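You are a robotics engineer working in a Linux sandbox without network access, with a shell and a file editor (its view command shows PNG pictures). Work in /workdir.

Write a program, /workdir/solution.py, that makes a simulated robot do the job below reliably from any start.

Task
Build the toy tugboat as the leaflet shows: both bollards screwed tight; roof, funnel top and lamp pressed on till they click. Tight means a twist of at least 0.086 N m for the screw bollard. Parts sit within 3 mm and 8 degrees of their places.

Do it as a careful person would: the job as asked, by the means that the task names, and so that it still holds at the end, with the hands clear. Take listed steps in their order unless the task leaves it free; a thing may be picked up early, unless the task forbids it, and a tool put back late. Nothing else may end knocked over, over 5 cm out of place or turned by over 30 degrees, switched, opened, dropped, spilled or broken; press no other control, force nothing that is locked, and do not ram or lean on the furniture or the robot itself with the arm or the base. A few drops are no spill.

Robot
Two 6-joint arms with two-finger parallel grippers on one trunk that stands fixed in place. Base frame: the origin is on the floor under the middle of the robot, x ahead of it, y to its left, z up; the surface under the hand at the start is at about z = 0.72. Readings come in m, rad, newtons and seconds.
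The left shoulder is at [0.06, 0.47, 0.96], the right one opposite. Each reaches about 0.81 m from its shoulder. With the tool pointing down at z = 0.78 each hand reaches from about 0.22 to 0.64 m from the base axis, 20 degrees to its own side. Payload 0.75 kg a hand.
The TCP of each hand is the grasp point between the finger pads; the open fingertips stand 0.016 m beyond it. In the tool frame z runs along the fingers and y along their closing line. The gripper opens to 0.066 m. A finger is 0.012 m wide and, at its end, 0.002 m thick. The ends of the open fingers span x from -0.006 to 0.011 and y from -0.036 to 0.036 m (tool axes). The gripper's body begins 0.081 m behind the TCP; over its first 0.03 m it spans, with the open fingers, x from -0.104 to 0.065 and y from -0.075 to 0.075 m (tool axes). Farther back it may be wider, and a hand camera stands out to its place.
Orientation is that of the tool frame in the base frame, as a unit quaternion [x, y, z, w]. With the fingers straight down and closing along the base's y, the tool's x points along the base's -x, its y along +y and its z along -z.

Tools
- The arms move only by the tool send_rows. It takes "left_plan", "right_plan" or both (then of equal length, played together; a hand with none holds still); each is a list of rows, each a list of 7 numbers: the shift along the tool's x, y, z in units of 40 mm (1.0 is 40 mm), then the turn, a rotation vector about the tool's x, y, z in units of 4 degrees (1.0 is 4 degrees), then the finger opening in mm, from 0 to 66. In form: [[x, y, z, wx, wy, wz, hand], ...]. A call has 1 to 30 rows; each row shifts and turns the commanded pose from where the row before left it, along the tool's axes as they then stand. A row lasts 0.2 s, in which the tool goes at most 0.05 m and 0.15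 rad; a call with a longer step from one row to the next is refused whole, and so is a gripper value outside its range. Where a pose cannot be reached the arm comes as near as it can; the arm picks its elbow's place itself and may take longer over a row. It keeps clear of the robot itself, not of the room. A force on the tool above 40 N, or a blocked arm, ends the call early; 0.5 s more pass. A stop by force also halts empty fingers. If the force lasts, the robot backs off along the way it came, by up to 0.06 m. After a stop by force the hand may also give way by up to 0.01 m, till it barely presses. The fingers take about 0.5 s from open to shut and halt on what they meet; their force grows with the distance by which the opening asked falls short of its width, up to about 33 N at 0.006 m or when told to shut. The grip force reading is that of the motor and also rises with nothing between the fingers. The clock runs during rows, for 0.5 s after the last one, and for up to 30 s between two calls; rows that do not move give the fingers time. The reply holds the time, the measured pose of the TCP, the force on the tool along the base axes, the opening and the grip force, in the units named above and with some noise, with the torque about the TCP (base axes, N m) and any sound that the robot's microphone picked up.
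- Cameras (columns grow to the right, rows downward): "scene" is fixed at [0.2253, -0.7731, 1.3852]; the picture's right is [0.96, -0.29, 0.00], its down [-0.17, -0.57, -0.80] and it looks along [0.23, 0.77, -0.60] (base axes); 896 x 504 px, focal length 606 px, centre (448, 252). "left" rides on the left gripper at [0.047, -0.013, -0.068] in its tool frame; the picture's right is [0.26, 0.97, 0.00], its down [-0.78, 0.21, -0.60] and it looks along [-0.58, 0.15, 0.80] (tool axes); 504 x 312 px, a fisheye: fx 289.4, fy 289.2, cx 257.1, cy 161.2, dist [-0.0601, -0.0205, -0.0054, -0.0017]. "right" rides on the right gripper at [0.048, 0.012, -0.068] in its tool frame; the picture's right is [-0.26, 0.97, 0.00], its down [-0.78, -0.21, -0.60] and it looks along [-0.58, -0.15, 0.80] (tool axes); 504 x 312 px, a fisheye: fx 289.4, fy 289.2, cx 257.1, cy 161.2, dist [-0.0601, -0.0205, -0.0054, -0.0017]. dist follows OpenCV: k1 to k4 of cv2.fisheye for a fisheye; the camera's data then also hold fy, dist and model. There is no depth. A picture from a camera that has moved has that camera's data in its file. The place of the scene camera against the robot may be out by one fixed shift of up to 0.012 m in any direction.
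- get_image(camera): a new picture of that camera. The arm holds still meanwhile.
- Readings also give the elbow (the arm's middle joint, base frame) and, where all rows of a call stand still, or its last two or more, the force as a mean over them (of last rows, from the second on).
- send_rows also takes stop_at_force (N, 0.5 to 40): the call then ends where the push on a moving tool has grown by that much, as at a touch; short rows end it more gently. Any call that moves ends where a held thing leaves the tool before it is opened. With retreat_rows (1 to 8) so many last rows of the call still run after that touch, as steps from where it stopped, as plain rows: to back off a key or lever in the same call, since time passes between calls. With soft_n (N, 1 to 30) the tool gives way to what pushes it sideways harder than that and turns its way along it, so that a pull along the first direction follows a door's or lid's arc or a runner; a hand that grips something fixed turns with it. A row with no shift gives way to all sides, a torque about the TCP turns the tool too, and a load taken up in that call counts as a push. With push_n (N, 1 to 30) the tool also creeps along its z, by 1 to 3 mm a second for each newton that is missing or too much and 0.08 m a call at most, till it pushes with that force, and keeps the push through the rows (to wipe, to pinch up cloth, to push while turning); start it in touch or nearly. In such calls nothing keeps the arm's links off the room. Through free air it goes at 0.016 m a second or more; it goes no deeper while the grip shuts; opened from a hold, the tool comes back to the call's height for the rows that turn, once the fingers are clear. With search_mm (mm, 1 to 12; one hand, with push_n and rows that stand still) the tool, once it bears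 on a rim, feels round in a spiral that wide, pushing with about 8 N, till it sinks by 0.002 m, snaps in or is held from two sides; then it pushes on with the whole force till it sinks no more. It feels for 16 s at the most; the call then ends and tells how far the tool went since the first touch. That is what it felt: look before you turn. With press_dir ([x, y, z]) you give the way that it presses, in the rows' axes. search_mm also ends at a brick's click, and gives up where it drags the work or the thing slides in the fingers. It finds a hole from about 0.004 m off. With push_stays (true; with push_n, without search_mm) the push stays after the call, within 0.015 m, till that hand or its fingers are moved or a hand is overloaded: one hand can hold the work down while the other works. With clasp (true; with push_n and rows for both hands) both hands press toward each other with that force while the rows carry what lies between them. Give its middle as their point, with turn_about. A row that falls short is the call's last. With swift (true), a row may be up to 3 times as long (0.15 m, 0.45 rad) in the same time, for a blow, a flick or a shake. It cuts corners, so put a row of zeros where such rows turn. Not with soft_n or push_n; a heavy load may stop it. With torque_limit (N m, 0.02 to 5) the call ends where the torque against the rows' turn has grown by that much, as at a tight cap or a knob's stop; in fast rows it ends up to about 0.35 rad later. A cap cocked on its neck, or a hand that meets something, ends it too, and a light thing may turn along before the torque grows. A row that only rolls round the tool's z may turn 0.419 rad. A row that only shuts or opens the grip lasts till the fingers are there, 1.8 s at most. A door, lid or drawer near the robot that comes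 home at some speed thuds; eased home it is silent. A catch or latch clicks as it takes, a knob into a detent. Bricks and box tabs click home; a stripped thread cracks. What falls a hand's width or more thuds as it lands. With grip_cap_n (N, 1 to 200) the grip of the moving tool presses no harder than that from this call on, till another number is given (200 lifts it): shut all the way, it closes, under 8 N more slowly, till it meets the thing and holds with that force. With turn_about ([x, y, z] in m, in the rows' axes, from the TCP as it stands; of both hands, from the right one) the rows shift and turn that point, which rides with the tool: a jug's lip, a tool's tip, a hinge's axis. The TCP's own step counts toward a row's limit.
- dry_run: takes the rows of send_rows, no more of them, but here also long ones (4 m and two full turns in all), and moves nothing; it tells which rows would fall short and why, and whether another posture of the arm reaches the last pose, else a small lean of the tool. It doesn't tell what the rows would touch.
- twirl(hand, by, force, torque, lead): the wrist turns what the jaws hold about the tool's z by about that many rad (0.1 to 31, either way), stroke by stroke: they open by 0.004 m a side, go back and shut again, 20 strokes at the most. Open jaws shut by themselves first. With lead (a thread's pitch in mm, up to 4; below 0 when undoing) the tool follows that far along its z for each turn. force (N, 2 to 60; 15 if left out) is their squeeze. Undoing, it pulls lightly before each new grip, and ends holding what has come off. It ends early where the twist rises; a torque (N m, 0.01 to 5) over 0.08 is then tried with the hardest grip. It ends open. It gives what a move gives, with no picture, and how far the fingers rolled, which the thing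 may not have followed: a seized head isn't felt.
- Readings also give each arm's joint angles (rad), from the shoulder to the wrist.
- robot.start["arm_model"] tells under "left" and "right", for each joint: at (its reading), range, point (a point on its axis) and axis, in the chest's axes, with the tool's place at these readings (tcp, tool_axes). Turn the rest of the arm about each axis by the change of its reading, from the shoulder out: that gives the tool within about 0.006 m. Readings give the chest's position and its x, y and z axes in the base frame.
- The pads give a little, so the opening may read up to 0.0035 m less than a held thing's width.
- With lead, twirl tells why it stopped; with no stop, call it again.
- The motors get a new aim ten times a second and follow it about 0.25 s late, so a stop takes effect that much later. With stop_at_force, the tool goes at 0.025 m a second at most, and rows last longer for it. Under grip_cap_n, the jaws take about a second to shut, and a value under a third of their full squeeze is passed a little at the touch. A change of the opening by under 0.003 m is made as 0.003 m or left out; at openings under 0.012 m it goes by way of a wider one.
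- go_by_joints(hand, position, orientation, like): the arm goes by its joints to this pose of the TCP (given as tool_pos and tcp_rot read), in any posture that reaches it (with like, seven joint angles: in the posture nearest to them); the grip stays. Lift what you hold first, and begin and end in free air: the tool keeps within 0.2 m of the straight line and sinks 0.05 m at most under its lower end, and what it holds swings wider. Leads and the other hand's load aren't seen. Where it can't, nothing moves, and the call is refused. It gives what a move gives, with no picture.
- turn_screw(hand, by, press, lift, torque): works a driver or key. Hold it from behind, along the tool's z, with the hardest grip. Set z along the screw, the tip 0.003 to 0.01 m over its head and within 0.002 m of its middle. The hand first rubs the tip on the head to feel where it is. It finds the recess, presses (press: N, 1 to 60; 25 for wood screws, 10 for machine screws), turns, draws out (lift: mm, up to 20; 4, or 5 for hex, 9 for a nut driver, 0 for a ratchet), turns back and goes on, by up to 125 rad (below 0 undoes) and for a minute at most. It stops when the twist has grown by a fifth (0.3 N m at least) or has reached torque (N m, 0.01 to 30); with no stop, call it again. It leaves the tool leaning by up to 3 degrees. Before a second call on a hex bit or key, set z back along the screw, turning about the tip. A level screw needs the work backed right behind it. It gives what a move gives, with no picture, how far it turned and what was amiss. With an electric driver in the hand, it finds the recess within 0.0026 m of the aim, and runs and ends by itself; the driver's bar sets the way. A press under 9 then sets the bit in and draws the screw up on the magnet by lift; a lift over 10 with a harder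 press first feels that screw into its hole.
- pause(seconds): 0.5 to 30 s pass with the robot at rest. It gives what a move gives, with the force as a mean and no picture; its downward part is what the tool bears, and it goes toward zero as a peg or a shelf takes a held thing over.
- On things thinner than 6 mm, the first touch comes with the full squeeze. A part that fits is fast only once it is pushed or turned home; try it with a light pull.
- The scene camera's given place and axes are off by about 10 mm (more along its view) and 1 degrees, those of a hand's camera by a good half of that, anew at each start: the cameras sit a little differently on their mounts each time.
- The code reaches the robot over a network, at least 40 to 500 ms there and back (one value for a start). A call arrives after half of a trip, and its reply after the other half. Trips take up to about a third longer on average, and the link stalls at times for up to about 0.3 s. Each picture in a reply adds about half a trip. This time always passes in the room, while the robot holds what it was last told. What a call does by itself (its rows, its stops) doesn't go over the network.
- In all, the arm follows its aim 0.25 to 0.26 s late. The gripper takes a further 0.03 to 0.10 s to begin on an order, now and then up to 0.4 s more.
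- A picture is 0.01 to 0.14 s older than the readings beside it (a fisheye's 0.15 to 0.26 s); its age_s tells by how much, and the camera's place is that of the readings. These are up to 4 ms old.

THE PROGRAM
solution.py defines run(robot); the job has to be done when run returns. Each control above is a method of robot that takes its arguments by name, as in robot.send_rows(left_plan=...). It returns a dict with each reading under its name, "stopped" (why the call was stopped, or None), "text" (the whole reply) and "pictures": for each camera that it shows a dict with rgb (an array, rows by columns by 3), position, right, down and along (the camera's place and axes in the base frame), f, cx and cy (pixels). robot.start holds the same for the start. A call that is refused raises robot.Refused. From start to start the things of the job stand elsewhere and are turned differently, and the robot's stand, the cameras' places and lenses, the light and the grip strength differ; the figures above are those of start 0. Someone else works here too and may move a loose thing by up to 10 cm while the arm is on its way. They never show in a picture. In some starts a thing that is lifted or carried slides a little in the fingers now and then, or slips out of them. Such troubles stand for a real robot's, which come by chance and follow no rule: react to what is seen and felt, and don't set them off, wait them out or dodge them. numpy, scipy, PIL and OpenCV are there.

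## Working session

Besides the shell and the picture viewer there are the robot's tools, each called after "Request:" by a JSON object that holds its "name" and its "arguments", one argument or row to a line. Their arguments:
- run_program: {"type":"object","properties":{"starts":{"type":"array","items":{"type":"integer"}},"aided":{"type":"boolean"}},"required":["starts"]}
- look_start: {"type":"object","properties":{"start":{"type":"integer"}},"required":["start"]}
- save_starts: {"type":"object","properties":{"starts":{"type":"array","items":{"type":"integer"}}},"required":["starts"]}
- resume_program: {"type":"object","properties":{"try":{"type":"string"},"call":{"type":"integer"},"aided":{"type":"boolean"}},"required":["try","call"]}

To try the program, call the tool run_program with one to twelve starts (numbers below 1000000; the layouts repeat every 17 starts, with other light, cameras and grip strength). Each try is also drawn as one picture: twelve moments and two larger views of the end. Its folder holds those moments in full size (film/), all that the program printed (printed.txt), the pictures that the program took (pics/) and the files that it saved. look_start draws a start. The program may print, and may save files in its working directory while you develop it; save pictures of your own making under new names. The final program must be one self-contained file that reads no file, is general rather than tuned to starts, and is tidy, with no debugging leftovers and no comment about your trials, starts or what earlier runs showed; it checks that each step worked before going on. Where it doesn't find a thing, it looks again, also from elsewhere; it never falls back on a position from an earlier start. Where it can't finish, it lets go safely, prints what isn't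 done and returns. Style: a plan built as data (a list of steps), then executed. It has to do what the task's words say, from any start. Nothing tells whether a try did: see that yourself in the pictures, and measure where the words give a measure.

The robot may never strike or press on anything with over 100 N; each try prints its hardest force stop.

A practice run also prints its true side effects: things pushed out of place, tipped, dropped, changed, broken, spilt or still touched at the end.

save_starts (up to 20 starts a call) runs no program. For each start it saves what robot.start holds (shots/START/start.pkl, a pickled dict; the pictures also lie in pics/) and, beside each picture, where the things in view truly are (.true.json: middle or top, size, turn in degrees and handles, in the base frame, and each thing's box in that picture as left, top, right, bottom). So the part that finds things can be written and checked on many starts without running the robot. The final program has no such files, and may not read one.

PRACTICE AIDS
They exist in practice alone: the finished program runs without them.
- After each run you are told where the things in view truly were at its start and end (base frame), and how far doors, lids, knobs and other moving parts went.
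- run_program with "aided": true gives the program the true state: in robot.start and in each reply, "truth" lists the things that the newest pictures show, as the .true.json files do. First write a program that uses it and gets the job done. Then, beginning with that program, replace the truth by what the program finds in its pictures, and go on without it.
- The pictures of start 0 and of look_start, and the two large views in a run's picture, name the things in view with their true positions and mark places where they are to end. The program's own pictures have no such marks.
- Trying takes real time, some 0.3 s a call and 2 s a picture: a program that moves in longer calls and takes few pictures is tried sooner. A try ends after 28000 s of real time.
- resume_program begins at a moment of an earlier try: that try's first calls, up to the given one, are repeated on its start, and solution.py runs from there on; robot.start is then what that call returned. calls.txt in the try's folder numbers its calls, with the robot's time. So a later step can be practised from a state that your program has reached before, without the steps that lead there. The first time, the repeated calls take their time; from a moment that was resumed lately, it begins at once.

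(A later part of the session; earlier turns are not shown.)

```bash
cd /workdir/src; cat bench.py plan.py
```

```text
from scene import *
# ---------------------------------------------------------------- what stands on the table

ROUGH = np.array([30 * MM, 30 * MM, 10 * MM, 0.04, 0.04, 0.3])
NEARBY = FLAT * (0.2, 0.2, 1, 1, 1, 0.3)
DRIFT = np.array([1.2 * MM] * 3 + [0.006] * 3)
OVERVIEWS = ((0.29, -5, 66), (0.33, 5, 30), (0.33, 5, 10), (0.38, 14, 66))
SURVEY = ((-0.1, 0.05), (0.07, 0.07), (0.04, 0.25), (-0.15, 0.25))
BOARD_IN_HULL = frame((-0.018, -0.06, 0))
UNKNOWN = Part(Kind("unknown", Shape().box((0, 800), (-600, 600), (0, 90), "table")), frame((0.1, 0, BOARD_TOP)))
SURE = 0.7
NOTHING = np.zeros((0, 3))


def overlap(one, other):
    """Whether the middle of either part lies within the other."""
    inside = [carry(inverse(a.pose), b.middle) for a, b in ((one, other), (other, one))]
    return any(((point > part.shape.low - 2 * MM) & (point < part.shape.high + 2 * MM)).all()
               for point, part in zip(inside, (one, other)) if part.shape.radius < 0.1)


def suspects(layers, shots, known, kind, rest, count):
    """Places where a part of this kind may lie in this way, each with its merit."""
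    on_end = abs(kind.rests[rest][2, 2]) > 0.9
    turns = (0, np.pi) if kind.repeats == 1 or not on_end else (0, QUARTER) if kind.repeats == 2 else (0,)
    for score, pose in layers.guesses(kind, rest, count):
        for turn in turns if score > 0.1 else ():
            part = Part(kind, spun(pose, turn, carry(pose, kind.shape.middle)))
            near, company = nearest(shots, part.middle, 5), around(known, part)
            yield fit(near, company, [part], NEARBY, (8, 5, 3, 2))[0] + 0.5 * agreement(near, company, part), part


class Bench:
    """All that is known of the things on the table, and the moves that serve to look at them."""

    def __init__(self, link):
        self.arms, self.parts, self.missing = link.arms, [], list(KIT)
        self.hull = self.board = None
        self.shots = []

    @property
    def boat(self):
        return [part for part in self.parts if part.fitted]

    def ground(self, *without, wary=False, coming=()):
        """The free space; a wary one also keeps above anything that has not been found."""
        wall = self.hull.pose[:2, 3] + (0.14, 0.05) if self.hull else (0.6, 0)
        return Ground([part for part in self.parts if part not in without] + [UNKNOWN] * wary + list(coming), wall)

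    def travel(self, arm, joints, ground, load=NOTHING):
        """Take an arm, with the points of its load, to some joint angles; the other one makes way first."""
        other = self.arms[arm is self.arms[0]]
        if np.abs(other.joints - other.rest).max() > 0.1:
            self.park(other)
        self.go(arm, joints, ground, load)

    def climb(self, arm):
        """Raise an empty hand over all that may stand on the table unseen."""
        short = BOARD_TOP + UNKNOWN.shape.high[2] + 0.015 - carry(arm.pose, hand_points(arm, arm.opening))[:, 2].min()
        if short > 0.01:
            self.go(arm, raised(arm, arm.joints, arm.pose[2, 3] + short), self.ground())

    def park(self, arm):
        if self.missing:
            self.climb(arm)
        self.go(arm, arm.rest, self.ground(wary=bool(self.missing)))

    def go(self, arm, joints, ground, load=NOTHING):
        if not arm.in_step:
            arm.get_in_step()
        arm.trim = np.eye(4)
        stops = [arm.joints] + route(arm, ground, joints, np.concatenate([hand_points(arm, arm.opening), load]))
        if len(stops) > 1 and not arm.follow(np.concatenate([arm.path_to(a, b) for a, b in zip(stops, stops[1:])])):
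            raise Setback(f"the {arm.side} arm was stopped on its way")

    def look(self, arm, *doubtful, spread=DRIFT):
        """Take a picture, and correct the arm's reading by the parts in it that are not in doubt."""
        shot = Shot(arm, arm.photograph())
        known = [part for part in self.parts if part not in doubtful]
        shot.quality = register(shot, self.parts, known, spread, (8, 4, 2))
        arm.trim = shot.camera @ inverse(arm.mount) @ inverse(arm.pose) @ arm.trim
        return shot

    def visit(self, arm, target, distances):
        """Bring the camera before a spot from several sides in turn."""
        ground, eyes = self.ground(wary=True), []
        self.climb(arm)
        for distance in distances:
            joints = viewpoint(arm, ground, target, distance, eyes)
            if joints is not None:
                self.travel(arm, joints, ground)
                eyes.append((arm.pose @ arm.mount)[:3, 3])
                yield

    def overview(self, arm, aside=0.0):
        shots = []
        for x, tilt, opening in OVERVIEWS:
            pose = frame((x, (aside - 0.03) * arm.mirror, 1.04), tool_turn(0, np.radians(tilt)))
            if not shots or np.abs(arm.joints_at(pose) - arm.joints).max() > 0.05:
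                self.travel(arm, arm.joints_at(pose), self.ground(wary=True))
            arm.set_grip(opening * MM)
            shots.append(Shot(arm, arm.photograph()))
        return shots

    def find_big(self, kind, shots, layers):
        """Find the hull or the deck in pictures that do not yet agree with each other."""
        pose, trials = layers.guesses(kind, 0, 1)[0][1], []
        for turn in (0, np.pi):
            parts = [Part(kind, spun(pose, turn, pose[:3, 3])) for _ in shots]
            scores = [np.prod(fit([shot], [part], [part], ROUGH, (20, 14, 10, 6, 3, 2))) for shot, part in zip(shots, parts)]
            trials.append((sum(scores), parts[np.argmax(scores)].pose))
        pose = max(trials, key=lambda trial: trial[0])[1]
        return Part(kind, frame((*pose[:2, 3], BOARD_TOP), rot_z(heading(pose))))

    def get_bearings(self, arm):
        """Calibrate an arm on the hull and the deck, from another place if they do not show well."""
        for aside in (0.0, -0.08, 0.06):
            arm.base, arm.zero = arm.shoulder.copy(), np.zeros(6)
            shots, parts = self.overview(arm, aside), self.parts
            if find_mount(arm, shots) < 0.5:
                continue
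            if not parts:
                layers = Layers(shots, [], (0.1, -0.4), (0.75, 0.4), 4 * MM, BOARD_TOP)
                parts = [self.find_big(kind, shots, layers) for kind in (HULL, DECK_PLATE)]
            for shot in shots:
                align(shot, parts)
            if np.median(calibrate(shots, parts, [] if self.parts else parts, (20, 14, 10, 7, 5, 3))) > 0.45:
                self.parts, self.hull, self.hull.fitted = parts, parts[0], True
                return shots
        raise Setback("the hull and the deck do not show")

    def survey(self):
        """Look the whole table over with both hands, calibrating them on the way, and find the parts."""
        self.parts, self.missing, self.hull, everything = [], list(KIT), None, []
        for arm in self.arms:
            shots = self.get_bearings(arm)
            for count, (ahead, aside) in enumerate(SURVEY):
                for _ in self.visit(arm, self.hull.pose[:3, 3] + (ahead, 0.015 - aside * arm.mirror, 0.01), (0.28, 0.22)):
                    shots.append(Shot(arm, arm.photograph()))
                    if count < 2:
                        align(shots[-1], self.parts)
                        calibrate(shots, self.parts, [], (10, 5))
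            everything += shots
        calibrate(everything, self.parts, self.parts, (8, 5, 3))
        self.board = Part(BOARD, self.hull.pose @ BOARD_IN_HULL)
        self.parts.append(self.board)
        middle = self.hull.pose[:2, 3]
        self.search(everything, middle - (0.3, 0.42), middle + (0.2, 0.45))
        return calibrate(everything, self.parts, self.parts, (5, 3, 2))

    def search(self, shots, low, high):
        """Find missing parts in pictures of a patch of the table: first lying as they mostly do, then in any way."""
        for usual in (True, False):
            if not self.missing:
                break
            layers = Layers(shots, self.parts, low, high, 2 * MM)
            found = [suspect for kind in dict.fromkeys(self.missing) for rest in range(len(kind.rests))
                     if not usual or rest == (kind is LAMP)
                     for suspect in suspects(layers, shots, self.parts, kind, rest, self.missing.count(kind) + 2)]
            for merit, part in sorted(found, key=lambda suspect: -suspect[0]):
                if merit > SURE and part.kind in self.missing and not any(overlap(part, other) for other in self.parts):
                    part.merit = merit
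                    self.missing.remove(part.kind)
                    self.parts.append(part)

    def seek(self, spots, reach=0.13):
        """Look for the missing parts round each of some spots in turn, till none is missing."""
        for spot in spots:
            if not self.missing:
                break
            arm, shots = self.arms[int(spot[1] > 0)], []
            for _ in self.visit(arm, spot, (0.26, 0.22, 0.2)):
                shots.append(self.look(arm))
            self.search(shots, spot[:2] - reach, spot[:2] + reach)

    def lose(self, part):
        self.parts.remove(part)
        self.missing.append(part.kind)
from bench import *
# ---------------------------------------------------------------- choosing grips

TILTS = np.radians([*range(-130, -60, 10), *range(-60, 61, 5), *range(70, 131, 10)])
FINGER_TOLL = np.array([np.inf, 14, 6, 2, 0.7, 0.2, 0])
PALM_TOLL = np.array([np.inf, np.inf, 30, 10, 4, 1, 0])
RELAY_TOLL, SWING_STEP = 7.0, 0.1
PICK_GAP, RELEASE_GAP, PICK_RISE = 4 * MM, 2 * MM, 30 * MM


def strain(arm, tools):
    """The toll for holding the tool in some poses; it grows near the ends of the joints' travel."""
    joints = arm.joints_at(tools)
    near = np.stack([(0.75 - joints[..., 2]) / 0.39, (0.7 - joints[..., 4]) / 0.44, (joints[..., 4] - 1.7) / 0.4,
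                     (np.abs(joints[..., 3]) - 1.3) / 1.1, (np.abs(joints[..., 5]) - 2.2) / 0.75], -1)
    toll = 4 * (np.maximum(near, 0) ** 2).sum(-1) + 3 * (1 + tools[..., 2, 2]) + 0.05 * joints[..., 5] ** 2
    return np.where(((joints > JOINT_LOW) & (joints < JOINT_HIGH)).all(-1), toll, np.inf)


class Grips:
    """Ways to hold a part: poses of the tool in the part's frame, each with a width and a toll."""

    def __init__(self, kind, given=None):
        given = given or [(frame(pinch.point, tool_turn(yaw, tilt)) @ frame(-PAD), pinch.width, pinch.toll)
                          for pinch in kind.pinches for yaw in pinch.headings for tilt in TILTS]
        self.kind, self.twins = kind, np.array(kind.twins)
        self.tools, self.widths, self.tolls = map(np.array, zip(*given))

    def possible(self, pose):
        """The pairs of a twin and a grip in which the hand comes from above and keeps clear of the part itself."""
        part = Part(self.kind, frame(rot=pose[:3, :3]))
        tools = part.pose @ self.twins[:, None] @ self.tools
        twin, grip = np.nonzero((tools[..., 2, 2] < -0.2) & (np.abs(tools[..., 2, 1]) < 0.12))
        alone, toll = Ground([part], floor=-1, corner=(-0.17, -0.17), size=(340, 340)), self.tolls[grip].astype(float)
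        for width in np.unique(self.widths[grip]):
            some, opening = self.widths[grip] == width, width + 2 * PICK_GAP
            poses = tools[twin[some], grip[some]]
            palm = np.concatenate([PALM_POINTS, PALM_POINTS * (1, -1, 1), paired(KNUCKLE_POINTS, opening)])
            toll[some] += PALM_TOLL[alone.room(poses, palm)] + np.where(alone.room(poses, paired(FINGER_POINTS, opening)), 0, np.inf)
        keep = np.isfinite(toll)
        return twin[keep], grip[keep], toll[keep]


class Station:
    """A part's pose, with the least toll and the best twin for each arm and grip there."""

    def __init__(self, arms, grips, pose, rise, gap, possible=None):
        self.arms, self.grips, self.pose, self.gap = arms, grips, pose, gap
        self.twin, self.grip, toll = possible or grips.possible(pose)
        self.tools = pose @ grips.twins[self.twin] @ grips.tools[self.grip]
        high = self.tools + frame(UP * rise) - np.eye(4)
        self.tolls = np.array([toll + (strain(arm, self.tools) + strain(arm, high)) / 2 for arm in arms])

    def among(self, ground):
        """Add the toll for coming near other things."""
        for arm, tolls in zip(self.arms, self.tolls):
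            for width in np.unique(self.grips.widths):
                some, opening = np.isfinite(tolls) & (self.grips.widths[self.grip] == width), width + 2 * self.gap
                tolls[some] += FINGER_TOLL[ground.room(self.tools[some], paired(FINGER_POINTS, opening))]
                some &= np.isfinite(tolls)
                tolls[some] += PALM_TOLL[ground.room(self.tools[some], palm_points(arm, opening))]
        return self

    @property
    def least(self):
        least = np.full((len(self.arms), len(self.grips.tools)), np.inf)
        for row, tolls in zip(least, self.tolls):
            np.minimum.at(row, self.grip, tolls)
        return least

    def best_twin(self, arm, grip):
        return self.grips.twins[self.twin[np.where(self.grip == grip, self.tolls[arm], np.inf).argmin()]]


class Move:
    """One carry of a part: by which arm, in which grip, and to which spot on the board if not to its seat."""

    def __init__(self, part, start, end, relay=None, extra=0.0):
        tolls = start.least + end.least
        arm, grip = np.unravel_index(tolls.argmin(), tolls.shape)
        self.part, self.relay, self.toll = part, relay, tolls.min() + extra
        if np.isfinite(self.toll):
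            self.arm, self.width = start.arms[arm], start.grips.widths[grip]
            self.tool = start.best_twin(arm, grip) @ start.grips.tools[grip]


def free_spots(bench, ground, kind, rest):
    """Poses in which a part, lying as in `rest`, can be put down on the board with room around it."""
    on_end = abs(rest[2, 2]) > 0.9
    yaws = np.radians(np.arange(0, 360 / kind.repeats if on_end else 360, 30))
    rest = frame(rot=rest[:3, :3])
    rest = shifted(rest, -UP * carry(rest, kind.shape.vertices)[:, 2].min())
    places = [frame((x, y, 0), rot_z(yaw)) for x in np.arange(-0.28, 0.281, 0.035) for y in np.arange(-0.15, 0.151, 0.03) for yaw in yaws]
    places = np.array(places) @ rest
    corners = np.array(list(np.ndindex(2, 2, 2))) * (kind.shape.high - kind.shape.low) + kind.shape.low
    placed = corners @ places[:, :3, :3].transpose(0, 2, 1) + places[:, None, :3, 3]
    poses = bench.board.pose @ places[(np.abs(placed[..., :2]) < BOARD.shape.high[:2] - 8 * MM).all((1, 2))]
    return poses[ground.room(poses + frame(UP * 0.014) - np.eye(4), kind.shape.skin(7 * MM)) == AMPLE]


def best_spot(bench, ground, grips, arms, rests, toll_of, limit=np.inf):
    """The spot on the board for which `toll_of` its station is least."""
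    stations = []
    for rest in rests:
        possible = grips.possible(rest)
        stations += [Station(arms, grips, pose, PICK_RISE, PICK_GAP, possible) for pose in free_spots(bench, ground, grips.kind, rest)]
    bounds, best = [toll_of(station) for station in stations], (limit, None)
    for index in np.argsort(bounds)[:60]:
        if bounds[index] < best[0] - 0.5:
            best = min(best, (toll_of(stations[index].among(ground)), stations[index]), key=lambda pair: pair[0])
    return best[1]


def plan_move(bench, part, seat, rise, coming=()):
    """The best next move of a part toward its seat: straight there, or to a spot where it can be gripped anew.

    With parts that are `coming` before it, the move is one that keeps it within reach, if there is need of that."""
    grips, ground, arms = Grips(part.kind), bench.ground(part), bench.arms
    later = bench.ground(part, coming=coming) if coming else ground
    start = Station(arms, grips, part.pose, PICK_RISE, PICK_GAP).among(ground)
    first = start.least
    if coming and Station(arms, grips, part.pose, PICK_RISE, PICK_GAP).among(later).least.min() < first.min() + 4:
        return None
    end = Station(arms, grips, seat, rise, RELEASE_GAP).among(later)
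    move, last = None if coming else Move(part, start, end), end.least
    limit = np.inf if coming else move.toll - RELAY_TOLL
    if limit > first.min() + last.min() + 1:
        rests = [part.pose, np.eye(4)] if lean(part.pose) > 0.3 else [part.pose]
        for onward in (lambda least: (least + last).min(), lambda least: 50 + least.min(1).sum()):
            spot = best_spot(bench, later, grips, arms, rests, lambda spot: (spot.least + first).min() + onward(spot.least), limit)
            if spot is not None:
                return Move(part, start, spot, spot.pose, RELAY_TOLL + onward(spot.least))
    return move


def plan_swing(arms, ground, centre, opening):
    """The longest clockwise swing of a hand round an upright line: the arm, and its poses at steps of SWING_STEP."""
    swings = []
    for arm, tilt in ((arm, tilt) for arm in arms for tilt in np.radians(range(-20, 56, 5))):
        yaws = arm.bearing(centre) + np.arange(np.pi, -np.pi, -SWING_STEP)
        poses = np.array([frame(centre, tool_turn(yaw, tilt)) @ frame(-PAD) for yaw in yaws])
        tolls = np.maximum(strain(arm, poses), strain(arm, poses + frame(UP * PICK_RISE) - np.eye(4)))
        good = np.flatnonzero(tolls < 5)
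        good = good[(ground.room(poses[good], paired(FINGER_POINTS, opening)) > 3) & (ground.room(poses[good], palm_points(arm, opening)) > 4)]
        for run in np.split(good, np.flatnonzero(np.diff(good) > 1) + 1):
            spare = max(len(run) - int(np.pi / SWING_STEP), 0) // 2
            run = run[spare:len(run) - spare]
            if len(run) > 3:
                swings.append((len(run) * np.cos(tilt) - tolls[run].mean(), arm, poses[run]))
    if not swings:
        raise Setback("no hand can swing round the bollard")
    return max(swings, key=lambda swing: swing[0])[1:]
```

```bash
cd /workdir/src; cat work.py; cd ../dev; for f in harness.py replay.py rec.py lay.py fake.py t23.py t24.py calls.py; do echo "## $f"; cat $f; done; cat ../m.sh
```

```text
from steps import *
# ---------------------------------------------------------------- picking and placing

STANDING = np.array([3 * MM, 0.4 * MM, 0.2 * MM, 0.012, 0.006, 0.012])
STEADY = np.array([0.3 * MM, 0.3 * MM, 0.4 * MM, 0.012, 0.008, 0.012])
SLIPPING = np.array([1 * MM, 0.3 * MM, 3 * MM, 0.012, 0.06, 0.012])
SEATED = np.array([1.5 * MM] * 3 + [0.03, 0.03, 0.05])
PLAY = FLAT * (0.015, 0.015, 1, 1, 1, 0.01)
ON_STUD = np.array([0.7 * MM, 0.7 * MM, 4 * MM, 0.01, 0.01, 0.01])
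TIGHT, THREAD, SCREW_GRIP, SCREW_GAP = 0.086, 1.25 * MM / (2 * np.pi), 20, 5 * MM


def note(*a): pass  #DEV


class Hand:
    """The arm at work, with the part that it holds."""

    def __init__(self, bench):
        self.bench, self.arm, self.part = bench, None, None
        self.hold, self.width, self.share, self.owed = np.eye(4), 0.0, 0.0, 0.0

    @property
    def load(self):
        return carry(self.hold, self.part.shape.skin(5 * MM)) if self.part else NOTHING

    def find_in_hand(self, shot, spread, starts):
        """The best fit of the held part from some starts, each a shift across the fingers, a shift down and a pitch."""
        tool, part = self.arm.pose, self.part
        pad = frame(carry(tool, PAD), tool_turn(np.arctan2(-tool[0, 1], tool[1, 1]), 0))
        company, found = around(self.bench.parts, part), []
        for across, down, pitch in starts:
            part.pose = pad @ frame((across * MM, 0, down * MM), rot_y(pitch)) @ inverse(pad) @ tool @ self.hold
            share = fit([shot], company, [part], spread, (8, 5, 3, 2) if len(starts) > 1 else (3, 2), pad, True)[0]
            moved = step_of(inverse(pad) @ part.pose @ inverse(tool @ self.hold) @ pad)
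            found.append((share - 0.01 * np.linalg.norm(moved / (MM, MM, MM, 0.05, 0.05, 0.05)), inverse(tool) @ part.pose))
            found[-1] += (moved,)  #DEV
        note('    in hand', len(starts), *max(found, key=lambda trial: trial[0])[::2])  #DEV
        return max(found, key=lambda trial: trial[0])[:2]

    def look(self, *doubtful, spread=DRIFT):
        """Take a picture; a part in the hand is found anew in it."""
        arm, part = self.arm, self.part
        if not part:
            return self.bench.look(arm, *doubtful, spread=spread)
        part.pose = arm.pose @ self.hold
        shot = self.bench.look(arm, part, *doubtful, spread=spread)
        if not self.share:
            self.share, self.hold = self.find_in_hand(shot, STANDING, [(across, 0, 0) for across in (0, -2.5, 2.5)])
        else:
            share, hold = self.find_in_hand(shot, STEADY, [(0, 0, 0)])
            if share < max(self.share - 0.12, 0.4):
                starts = [(0, 0, 0), (0, 4, 0), (0, -4, 0), (3, 0, 0), (-3, 0, 0), (0, 0, 0.15), (0, 0, -0.15)]
                share, hold = max((share + 0.05, hold), self.find_in_hand(shot, SLIPPING, starts), key=lambda trial: trial[0])
            self.hold = hold
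        part.pose = arm.pose @ self.hold
        note('  look', shot.quality, 'trim', step_of(inverse(arm.pose) @ arm.trim @ arm.pose), shot)  #DEV
        return shot

    def clearance(self, goal, ground, least):
        """How far above a pose the hand and its load are clear of everything, as far as the arm reaches."""
        heights = np.arange(least, 0.12, 0.005)
        poses = np.array([shifted(goal, UP * height) for height in heights])
        count = max(int(np.cumprod(self.arm.reaches(poses)).sum()), 1)
        room = ground.room(poses[:count], np.concatenate([hand_points(self.arm, self.arm.grip), self.load]))
        return heights[room.argmax()]

    def vantage(self, goal, ground, height):
        """A pose above the goal, drawn back so that the camera sees where the fingers are going."""
        points = np.concatenate([hand_points(self.arm, self.arm.grip), self.load])
        above, tilt = shifted(goal, UP * height), np.arctan2(-goal[2, 0], -goal[2, 2])
        backward = unit(-goal[:3, 2] * (1, 1, 0)) * min(height * np.tan(max(tilt - 0.25, 0)), 0.04)
        for share in (1, 0.5):
            poses = np.array([shifted(above, backward * share * k) for k in (0, 0.5, 1)])
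            room = ground.room(poses, points)
            if self.arm.reaches(poses).all() and room.min() == room[0]:
                return poses[-1]
        return above

    def come_down(self, goal, start, end):
        """Go over the goal at one height and straight down to another."""
        arm, high = self.arm, shifted(goal, UP * start)
        across = arm.line_to(arm.joints, high)
        if not arm.follow(np.concatenate([across, arm.line_to(across[-1], shifted(goal, UP * end))])):
            raise Setback(f"the {arm.side} arm was stopped")
        self.owed = 0.0

    def steer(self, goal, marks, drop=0.0, **options):
        """Steer the arm, and keep count of how far it has fallen short on its way down: that is how hard it pushes."""
        before = self.arm.offset(goal, marks)[1]
        if not self.arm.steer(goal, marks, drop, **options):
            raise Setback(f"the {self.arm.side} arm was stopped")
        self.owed = max(self.owed + drop - before + self.arm.offset(goal, marks)[1], 0)
        note('    steer', drop / MM, (carry(self.arm.pose, marks) - carry(goal, marks)).mean(0) / MM, self.arm.offset(goal, marks)[0] / MM, 'owed', self.owed / MM, 'F', self.arm.force)  #DEV

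    def centre(self, goal, marks, within, times=3):
        for _ in range(times):
            if self.arm.offset(goal, marks)[0] > within:
                self.steer(goal, marks)

    def lower(self, goal, marks, height, give=5 * MM, stride=10 * MM):
        """Go down till the marks are at a height over their places, or till the arm is held up by `give`."""
        for _ in range(30):
            gap = self.arm.offset(goal, marks)[1] - height
            if gap < 0.7 * MM or self.owed > give:
                break
            self.steer(goal, marks, np.clip(min(gap, give + MM) - self.owed if self.owed > 2 * MM else gap - self.owed, 1.2 * MM, stride))
        return self.arm.offset(goal, marks)[1] - height < 0.7 * MM

    def rise(self, ground, least=25 * MM):
        """Go straight up till all is clear, and back to where the place just left shows."""
        arm, start = self.arm, self.arm.pose
        height = self.clearance(start, ground, least)
        upward = arm.line_to(arm.joints, shifted(start, UP * height), 0.6)
        arm.follow(np.concatenate([upward, arm.line_to(upward[-1], self.vantage(start, ground, height))]), free=False)

    def take(self, move):
        bench, arm, part = self.bench, move.arm, move.part
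        self.arm, self.width, ground = arm, move.width, bench.ground()
        arm.grip = min(move.width + 2 * PICK_GAP, WIDE_OPEN)
        goal = part.pose @ move.tool
        height = self.clearance(goal, ground, PICK_RISE)
        bench.travel(arm, arm.joints_at(self.vantage(goal, ground, height)), ground)
        shot, before = self.look(part), part.pose
        share, count = fit([shot], around(bench.parts, part), [part], NEARBY * (0.5, 0.5, 1, 1, 1, 0.3), (12, 8, 5, 3, 2))
        note('  look', shot.quality, 'trim', step_of(inverse(arm.pose) @ arm.trim @ arm.pose), 'part', (share, count), step_of(inverse(before) @ part.pose), shot)  #DEV
        if share + 0.5 * agreement([shot], around(bench.parts, part), part) < SURE - 0.1:
            bench.lose(part)
            raise Setback(f"the {part.kind.name} is not where it was")
        goal, marks = part.pose @ move.tool, PAD + np.array([(0, -0.5, 0), (0, 0.5, 0)]) * move.width
        above = carry(part.pose, part.shape.vertices)[:, 2].max() - carry(goal, PAD)[2] + 8 * MM
        self.come_down(goal, height, min(above, height - 10 * MM))
        self.centre(goal, marks, 1.5 * MM)
        self.lower(goal, marks, 1 * MM)
        self.centre(goal, marks, 1.2 * MM, 1)
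        if arm.offset(goal, marks)[1] > 3 * MM:
            self.rise(ground)
            raise Setback(f"the fingers did not get down beside the {part.kind.name}")
        arm.set_grip(0, grip_cap_n=200)
        note('  gripped', arm.opening / MM, move.width / MM, np.array(arm.offset(goal, marks)) / MM)  #DEV
        if not -5 * MM < arm.opening - move.width < 2 * MM:
            arm.set_grip(move.width + 2 * PICK_GAP)
            self.rise(ground)
            raise Setback(f"the fingers did not close on the {part.kind.name}")
        seen = carry(inverse(arm.pose) @ goal, PAD)
        self.part, self.hold, self.share = part, frame((seen[0], 0, seen[2])) @ frame(-PAD) @ inverse(move.tool), 0.0
        self.look(spread=DRIFT / 2)
        self.rise(bench.ground(part), PICK_RISE)

    def bring(self, place, depth, marks, host=None):
        """Hold the part just over its place; gives the tool's pose there, and the marks in the tool's frame."""
        bench, arm, part, ground = self.bench, self.arm, self.part, self.bench.ground(self.part)
        grips = Grips(part.kind, [(inverse(self.hold), self.width, 0)])
        twin = Station([arm], grips, place(), depth + 0.015, RELEASE_GAP).among(ground).best_twin(0, 0)
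        goal = place() @ twin @ inverse(self.hold)
        height = self.clearance(goal, ground, depth + 0.025)
        bench.travel(arm, arm.joints_at(self.vantage(goal, ground, height)), ground, self.load)
        self.look()
        self.come_down(place() @ twin @ inverse(self.hold), height, depth + 9 * MM)
        shot = self.look(spread=DRIFT / 2)
        if host:
            before = host.pose  #DEV
            fit([shot], bench.parts, [host], PLAY, (3, 2))
            note('  host', step_of(inverse(before) @ host.pose))  #DEV
        self.twin = twin
        return place() @ twin @ inverse(self.hold), carry(self.hold, marks)

    def insert(self, goal, marks, depth, end=0.0):
        """Lower the part into its seat, feeling round for the way in wherever it is held up."""
        self.centre(goal, marks, 0.8 * MM)
        self.lower(goal, marks, depth + 2 * MM)
        self.centre(goal, marks, 0.6 * MM, 2)
        for count in range(10):
            self.lower(goal, marks, depth - 4 * MM, 3 * MM, 2.5 * MM)
            self.lower(goal, marks, end - 3 * MM, 3 * MM, 5 * MM)
            if self.arm.offset(goal, marks)[1] < end + min(2.3 * MM, depth / 2):
                return True
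            aside = rot_z(2.4 * count) @ (0.6 * MM * np.sqrt(count), 0, 0)
            self.steer(shifted(goal, aside), marks, max(4.5 * MM - self.owed, 0), shake=3.2 * MM)
        return False

    def let_go(self):
        arm, part = self.arm, self.part
        part.pose, self.part = arm.pose @ self.hold, None
        arm.ease_off()
        arm.set_grip(self.width + 2 * RELEASE_GAP + MM)
        note('  opened', arm.opening / MM, arm.grip / MM, (arm.pose @ self.hold - part.pose)[:3, 3] / MM)  #DEV
        self.rise(self.bench.ground())

    def set_down(self, pose):
        part = self.part
        goal, marks = self.bring(lambda: pose, 0.0, np.zeros((1, 3)))
        self.lower(goal, marks, -3 * MM, 2 * MM, 4 * MM)
        self.let_go()
        part.pose = pose @ self.twin
        shot = self.look(part)
        fit([shot], around(self.bench.parts, part), [part], NEARBY, (8, 5, 3, 2))
        note('  set down', step_of(inverse(pose @ self.twin) @ part.pose), shot)  #DEV

    def screw(self, part, seat):
        """Turn a bollard down its stud stroke by stroke, the last of the way by feel, till the twist is well over TIGHT."""
        bench, pinch, ground = self.bench, part.kind.pinches[0], self.bench.ground(part)
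        arm, swing = plan_swing(bench.arms, ground, carry(seat, pinch.point), pinch.width + 2 * SCREW_GAP)
        self.arm, arm.grip, marks = arm, pinch.width + 2 * SCREW_GAP, PAD[None]
        height = self.clearance(swing[0], bench.ground(), 0.04)
        bench.travel(arm, arm.joints_at(self.vantage(swing[0], bench.ground(), height)), bench.ground())
        shot = self.look(part)
        fit([shot], bench.parts, [part], ON_STUD, (8, 5, 3, 2))
        to_go = max(part.pose[2, 3] - seat[2, 3], 0) / THREAD
        note('  screw', arm.side, len(swing), np.degrees(np.arccos(-swing[0][2, 2])), step_of(inverse(seat) @ part.pose), 'to go', to_go, shot)  #DEV
        swing[:, :2, 3] += part.pose[:2, 3] - seat[:2, 3]
        self.come_down(swing[0], height, to_go * THREAD + 15 * MM)
        self.centre(shifted(swing[0], UP * to_go * THREAD), marks, 1.5 * MM)
        self.lower(swing[0], marks, to_go * THREAD + MM)
        resisted = False
        while to_go > -4 * np.pi:
            poses = swing + frame(UP * max(to_go - 1, 0) * THREAD) - np.eye(4)
            self.centre(poses[0], marks, 1.8 * MM, 2)
            arm.set_grip(0, grip_cap_n=SCREW_GRIP)
            if abs(arm.opening - pinch.width) > 2.5 * MM:
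                break
            at, twists = 0, []
            while at < len(poses) - 1 and not (resisted and at > 2):
                count = 1 if resisted else max(int((to_go - np.pi) / SWING_STEP), 3)
                path = arm.joints_at(poses[at + 1:at + 1 + count])
                arm.follow(path, free=False)
                at, to_go = at + len(path), to_go - len(path) * SWING_STEP
                twists.append(arm.twist)
                if arm.twist > TIGHT + 0.03 or arm.offset(poses[at], marks)[0] > 4 * MM:
                    break
            note('    stroke', at, 'to go', to_go, np.array(twists) * 100, np.array(arm.offset(poses[at], marks)) / MM, arm.opening / MM, arm.force)  #DEV
            tight, resisted = resisted and max(twists) > TIGHT + 0.06, at < len(poses) - 1 and (not resisted or max(twists) > TIGHT + 0.03)
            arm.ease_off()
            arm.set_grip(pinch.width + 2 * SCREW_GAP)
            if tight:
                self.rise(bench.ground())
                return
            arm.follow(arm.joints_at(poses[list(range(at, -1, -1)) + [0]]))
        arm.set_grip(pinch.width + 2 * SCREW_GAP)
        self.rise(bench.ground())
        raise Setback("the bollard did not come tight")


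class Job:
    def __init__(self, robot):
        self.link = Link(robot)
        self.bench = Bench(self.link)
        self.hand, self.done = Hand(self.bench), {}

    def seat(self, step):
        return self.done[step.host].pose @ step.offset

    def fetch(self, step):
        bench, hand = self.bench, self.hand
        for _ in range(3):
            moves = [plan_move(bench, part, self.seat(step), step.depth + 0.015)
                     for part in bench.parts if part.kind is step.kind and not part.fitted]
            move = min(moves, key=lambda move: move.toll)
            if not np.isfinite(move.toll):
                raise Setback("no grip")
            note(step.name, move.arm.side, 'tilt', np.degrees(np.arctan2(-(move.part.pose @ move.tool)[2, 0], -(move.part.pose @ move.tool)[2, 2])), 'toll', move.toll, 'relay' * (move.relay is not None))  #DEV
            hand.take(move)
            if move.relay is None:
                return
            hand.set_down(move.relay)

    def fit(self, step):
        bench, hand = self.bench, self.hand
        self.fetch(step)
        part = hand.part
        goal, marks = hand.bring(lambda: self.seat(step), step.depth, step.marks, self.done[step.host])
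        entered = hand.insert(goal, marks, step.depth, step.rests)
        if step.fasten == "press":
            for force in (10, 20, 30):
                r = hand.arm.press(force, 6)
                note('  press', force, hand.arm.offset(goal, marks)[1] / MM, hand.arm.force, str({k: v for k, v in r.items() if not k.startswith(('left', 'right', 'chest', 'pictures', 'text', 'truth'))}))
                if 'click' in r['text']:
                    break
        height = hand.arm.offset(goal, marks)[1]
        hand.let_go()
        seat = self.seat(step) @ hand.twin
        if step.fasten == "screw":
            part.pose = shifted(seat, UP * height)
            hand.screw(part, seat)
        part.pose = seat
        shot = hand.look(part)
        q = fit([shot], bench.parts, [part], SEATED, (8, 5, 3, 2))
        note('  seated', entered, height / MM, q, step_of(inverse(seat) @ part.pose), shot)  #DEV
        part.pose, part.fitted, self.done[step.name] = self.seat(step), True, part
## harness.py
"""dev harness: logging, overlays and state pickles"""
import sys; sys.path[:0]=['/workdir/src','/workdir/dev','/workdir']
import work,pickle,time,os,traceback
from work import *
from rec import Rec
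from draw import overlay
np.set_printoptions(linewidth=250,suppress=True,legacy='1.25',precision=2)
U=np.array([MM]*3+[np.pi/180]*3)
KINDS={k.name:k for k in KIT+[HULL,DECK_PLATE,BOARD]}
class H: job=None; robot=None; base=0; log=None
def fmt(x):
    if isinstance(x,Shot):
        n=H.robot.n+H.base; B=H.job.bench
        cv2.imwrite(f'o{n:04d}.jpg',overlay(x.picture,x.camera,[(p.shape,p.pose) for p in B.parts]+x.hand(),reach=2,spacing=3.0)); 
        pickle.dump(dict(side=x.arm.side,camera=x.camera,mount=x.arm.mount,opening=x.opening,parts=[(p.kind.name,p.pose) for p in B.parts]),open(f'o{n:04d}.pkl','wb'))
        return f'o{n:04d}'
    if isinstance(x,np.ndarray): return '['+' '.join(f'{v:.1f}' for v in (x/U if x.shape==(6,) else x.ravel()))+']'
    if isinstance(x,tuple): return '/'.join(fmt(v) for v in x)
    if isinstance(x,(float,np.floating)): return f'{x:.2f}'
    return str(x)
def note(*a):
    H.log.write(f'{H.robot.n+H.base:4d} '+' '.join(fmt(x) for x in a)+'\n'); H.log.flush()
for m in list(sys.modules.values()):
    if getattr(m,'__file__',None) and '/workdir/src' in m.__file__: m.note=note
def save(job,tag):
    B=job.bench; P=B.parts; ix=lambda p:None if p is None else P.index(p); n=H.robot.n+H.base
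    st=dict(n=n,arms=[{k:v for k,v in a.__dict__.items() if k!='link'} for a in B.arms],parts=[(p.kind.name,p.pose,p.fitted) for p in P],missing=[k.name for k in B.missing],
        hull=ix(B.hull),board=ix(B.board),done={k:ix(p) for k,p in job.done.items()},hand={k:v for k,v in job.hand.__dict__.items() if k not in('bench','arm','part')},arm=job.hand.arm and job.hand.arm.side,part=ix(job.hand.part))
    pickle.dump(st,open(f'state{n:04d}.pkl','wb')); note('== saved',tag)
def restore(job,path):
    st=pickle.load(open(path,'rb')); B=job.bench; H.base=st['n']
    for a,d in zip(B.arms,st['arms']): a.__dict__.update(d)
    B.parts=[Part(KINDS[k],p) for k,p,f in st['parts']]
    for p,x in zip(B.parts,st['parts']): p.fitted=x[2]
    g=lambda i:None if i is None else B.parts[i]
    B.missing=[KINDS[k] for k in st['missing']]; B.hull,B.board=g(st['hull']),g(st['board']); job.done={k:g(i) for k,i in st['done'].items()}
    job.hand.__dict__.update(st['hand']); job.hand.part=g(st['part']); job.hand.arm=st['arm'] and [a for a in B.arms if a.side==st['arm']][0]
def begin(robot,state=None):
    H.robot=Rec(robot); H.log=open('log.txt','w'); H.job=job=Job(H.robot)
    if state: restore(job,state)
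    open('base','w').write(str(H.base))
    return job
## replay.py
"""rebuild a logged look offline"""
from harness import *
from rec import records
import glob,json
from mont import mont
class L: pass
if os.path.exists('/workdir/v/a.png'): os.remove('/workdir/v/a.png')
def run_of(r): return os.path.basename(sorted(glob.glob(f'/workdir/runs/{r}*'))[0])
_c={}
def look_of(run,n):
    run=run_of(run)
    if run not in _c:
        R=records(run); base=int(open(f'/workdir/runs/{run}/log.txt').readline().split()[0]) if not os.path.exists(f'/workdir/runs/{run}/base') else int(open(f'/workdir/runs/{run}/base').read())
        fs=sorted(f for f in glob.glob(f'/workdir/runs/{run}/pics/*.png') if not os.path.basename(f).startswith('000'))
        G=[(k+base,kw,r) for k,name,kw,r in R if name=='get_image']
        fs=fs[len(fs)-len(G):]
        _c[run]=R,{k:(f,kw,r) for (k,kw,r),f in zip(G,fs)}
    R,G=_c[run]; f,kw,r=G[n]; st=pickle.load(open(f'/workdir/runs/{run}/o{n:04d}.pkl','rb'))
    d=dict(r['pictures'][kw['camera']]); d['rgb']=cv2.imread(f)[...,::-1]
    link=L(); link.reply=R[0][3]; a=Arm(link,st['side']); a.mount=st['mount']; a.opening=st['opening']
    shot=Shot(a,Picture(d)); shot.slack=shot.slack@inverse(shot.camera)@st['camera']
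    shot.extra=st
    return shot,[Part(KINDS[k],p) for k,p in st['parts']]
def show(shot,parts,reach=2): return overlay(shot.picture,shot.camera,[(p.shape,p.pose) for p in parts]+shot.hand(),reach=reach,spacing=3.0)
def held_of(shot,parts):
    T=shot.camera@inverse(shot.arm.mount); return T,min(parts,key=lambda p:np.linalg.norm(p.middle-carry(T,PAD)))
## rec.py
import pickle,numpy as np,os
class Rec:
    """records calls; rgb is left to the run's pics folder"""
    def __init__(s,robot):
        s.robot=robot; s.start=robot.start; s.Refused=robot.Refused; s.n=0; s.f=open('rec.pkl','wb'); s._put('start',{},robot.start)
    def _put(s,name,kw,r):
        r=dict(r)
        if 'pictures' in r: r['pictures']={c:{k:v for k,v in p.items() if k!='rgb'} for c,p in r['pictures'].items()}
        pickle.dump((s.n,name,kw,r),s.f); s.f.flush()
    def note(s,*a): pickle.dump((s.n,'note',a,{}),s.f); s.f.flush()
    def __getattr__(s,name):
        def f(**kw):
            s.n+=1; r=getattr(s.robot,name)(**kw); s._put(name,kw,r); return r
        return f
def records(run):
    out=[]
    with open(f'/workdir/runs/{run}/rec.pkl','rb') as f:
        while True:
            try: out.append(pickle.load(f))
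            except Exception: return out
## lay.py
"""all 17 layouts as light pickles, for offline planning"""
from harness import *
import glob
class L: pass
START=pickle.load(open('/workdir/shots/0/start.pkl','rb')); START.pop('pictures',None)
def bench_of(n):
    A,P=pickle.load(open(f'/workdir/dev/lay/{n}.pkl','rb')); link=L(); link.reply=START
    link.arms=[Arm(link,s) for s in('right','left')]
    for a in link.arms: a.base,a.zero,a.mount=A[a.side]
    B=Bench(link); B.parts=[Part(KINDS[k],p) for k,p in P]; B.missing=[]; B.hull=B.parts[0]; B.board=B.parts[2]; B.hull.fitted=True
    return B
if __name__=='__main__':
    os.makedirs('lay',exist_ok=True)
    for f in glob.glob('/workdir/runs/01[01]_start*/cal.pkl'):
        A,S,P=pickle.load(open(f,'rb')); pickle.dump((A,P),open(f"lay/{f.split('start')[1].split('/')[0]}.pkl",'wb'))
    for f in glob.glob('/workdir/runs/024_start*/state0056.pkl'):
        st=pickle.load(open(f,'rb')); pickle.dump(({a['side']:(a['base'],a['zero'],a['mount']) for a in st['arms']},[(k,p) for k,p,_ in st['parts']]),open(f"lay/{f.split('start')[1].split('/')[0]}.pkl",'wb'))
    for n in range(17):
        B=bench_of(n); inv=inverse(B.hull.pose)
        print(n,len(B.parts),np.round(B.hull.pose[:2,3],3).tolist(),[(p.kind.name,*np.round(carry(inv,p.middle)[:2]*1000).astype(int).tolist()) for p in B.parts[3:] if abs(carry(inv,p.middle)[0])<0.17 and carry(inv,p.middle)[1]>0])
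## fake.py
"""kinematic stand-in for the robot, for dry tests"""
import sys; sys.path[:0]=['/workdir/src','/workdir/dev']
from arm import *
import pickle,json,glob
class Fake:
    class Refused(Exception): pass
    def __init__(s,n):
        s.start=pickle.load(open(f'/workdir/shots/{n}/start.pkl','rb')); s.r=dict(s.start); s.t=0
        s.start['truth']=json.load(open(f'/workdir/shots/{n}/pics/000_scene.true.json'))['things']
        s.T={h:frame(s.r[h+'_tool_pos'],Rotation.from_quat(s.r[h+'_tcp_rot']).as_matrix()) for h in('left','right')}
    def reply(s):
        for h,T in s.T.items():
            q=joints_for(inverse(frame(SHOULDERS[h]))@T); m=1 if h=='right' else -1
            q=q*(m,1,1,m,1,m); s.r[h+'_joint angles']=[q[0],q[1],0,*q[2:]]; s.r[h+'_tool_pos']=T[:3,3]; s.r[h+'_tcp_rot']=Rotation.from_matrix(T[:3,:3]).as_quat()
        s.r['stopped']=None; s.r['clock']=s.t; return dict(s.r)
    def go_by_joints(s,hand,position,orientation,like):
        s.T[hand]=frame(position,Rotation.from_quat(orientation).as_matrix()); return s.reply()
    def send_rows(s,**k):
        for h in s.T:
            for r in k.get(h+'_plan',[]): s.T[h]=s.T[h]@nudge(np.r_[np.array(r[:3])*0.04,np.radians(r[3:6])*4]); s.r[h+'_opening']=r[6]*MM; s.t+=0.2
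        s.t+=0.7; return s.reply()
    def get_image(s,camera):
        T=s.T[camera]; print(camera,round(s.t,1),T[:3,3].round(3),'tilt',round(np.degrees(np.pi-lean(T))),np.round(s.r[camera+'_joint angles'],2))
        C=T@nudge(np.array(MOUNTS[camera])); return {'pictures':{camera:{**s.start['pictures'][camera],'position':C[:3,3],'right':C[:3,0],'down':C[:3,1],'along':C[:3,2]}}}
## t23.py
from data import *
import bench
for run in RUNS:
    arms,shots,T=load(run); t=time.time()
    link=L(); link.arms=list(arms.values()); B=Bench(link)
    its={a:iter([s for s in shots if s.arm is a]) for a in link.arms}
    def overview(arm,aside): return [next(its[arm]) for _ in range(4)]
    def visit(arm,t,d):
        for _ in d: yield
    B.overview=overview; B.visit=visit
    for a in link.arms: a.photograph=lambda:None
    bench.Shot=lambda arm,p: next(its[arm])
    q=B.survey(); TP=truth_parts(T)
    err=np.array([min(((p.pose[:2,3]-t.pose[:2,3]) for p in B.parts if p.kind is t.kind),key=np.linalg.norm,default=np.array([1,1])) for t in TP if t.kind is not PENNANT])/MM
    err-=np.median(err,0)
    print(run[4:],round(time.time()-t),'q',np.median(q).round(2),q.min().round(2),'missing',[k.name for k in B.missing],'err',np.linalg.norm(err,axis=1).max().round(1),[(p.kind.name[:7],round(p.merit,2)) for p in B.parts[3:] if p.merit<0.95])
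    pickle.dump(({k:(a.base,a.zero,a.mount) for k,a in arms.items()},[s.slack for s in shots],[(p.kind.name,p.pose) for p in B.parts]),open(f'/workdir/runs/{run}/cal.pkl','wb'))
## t24.py
from lay import *
def desc(m):
    T=m.part.pose@m.tool; return f'{m.arm.side[0]}{np.degrees(np.arctan2(-T[2,0],-T[2,2])):.0f}({m.toll:.0f})'+('*' if m.width!=m.part.kind.pinches[0].width else '')
for n in (range(17) if len(sys.argv)<2 else map(int,sys.argv[1:])):
    B=bench_of(n); done={'hull':B.hull}; out=[]; t=time.time(); coming=[]
    for st in STEPS:
        seat=done[st.host].pose@st.offset
        for p in B.parts:
            if p.kind is st.kind and coming and st.kind is not WEIGHT:
                m=plan_move(B,p,seat,st.depth+0.015,coming)
                if m: out.append('EARLY '+p.kind.name+desc(m)); p.pose=m.relay
        done[st.name]=Part(st.kind,seat); coming.append(done[st.name])
    for st in STEPS:
        seat=done[st.host].pose@st.offset; s=st.name.split()[-1][:5]+':'
        for _ in range(3):
            m=min((plan_move(B,p,seat,st.depth+0.015) for p in B.parts if p.kind is st.kind and not p.fitted),key=lambda m:m.toll)
            if not np.isfinite(m.toll): s+='NONE'; break
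            s+=desc(m)
            if m.relay is None: break
            m.part.pose=m.relay
        m.part.pose=seat; m.part.fitted=True; done[st.name]=m.part
        if m.toll>4.5 or len(s)>16: out.append(s)
    print(n,B.hull.pose[:2,3],round(time.time()-t),' '.join(out),flush=True)
## calls.py
import sys; from rec import *; import glob,numpy as np
run=os.path.basename(sorted(glob.glob(f'/workdir/runs/{sys.argv[1]}*'))[0]); base=int(open(f'/workdir/runs/{run}/base').read()); lo,hi=int(sys.argv[2]),int(sys.argv[3])
for n,name,kw,r in records(run):
    if lo<=n+base<=hi and name!='note':
        s='left' if 'left_plan' in kw or kw.get('hand')=='left' or kw.get('camera')=='left' else 'right'
        if name=='get_image': p=r['pictures'][kw['camera']]; print(n+base,name,np.round(p['position'],4),p.get('age_s')); continue
        rows=np.array(kw.get(s+'_plan',[[0]*7]))
        ex={k:v for k,v in r.items() if not k.startswith(('left_','right_','chest','pictures','text','truth','clock','stopped','left j','right j'))}
        print(n+base,name,s,len(rows),np.round(rows[:,:3].sum(0)*40,1),rows[-1,6].round(1),{k:v for k,v in kw.items() if 'plan' not in k and k not in('position','orientation','like','hand','press_dir')},r['clock'],r[s+'_tool_pos'],r[s+'_opening'],r[s+'_force'],r[s+'_ft_torque'],r['stopped'],ex or '')
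#!/bin/bash
# m.sh RUN cols scale n...
r=$(ls -d /workdir/runs/$1* | head -1); c=$2; s=$3; shift 3; f=""; for n in "$@"; do f="$f $r/o$(printf %04d $n).jpg"; done
python3 /workdir/mont.py /workdir/v/a.png $c $s $f
```

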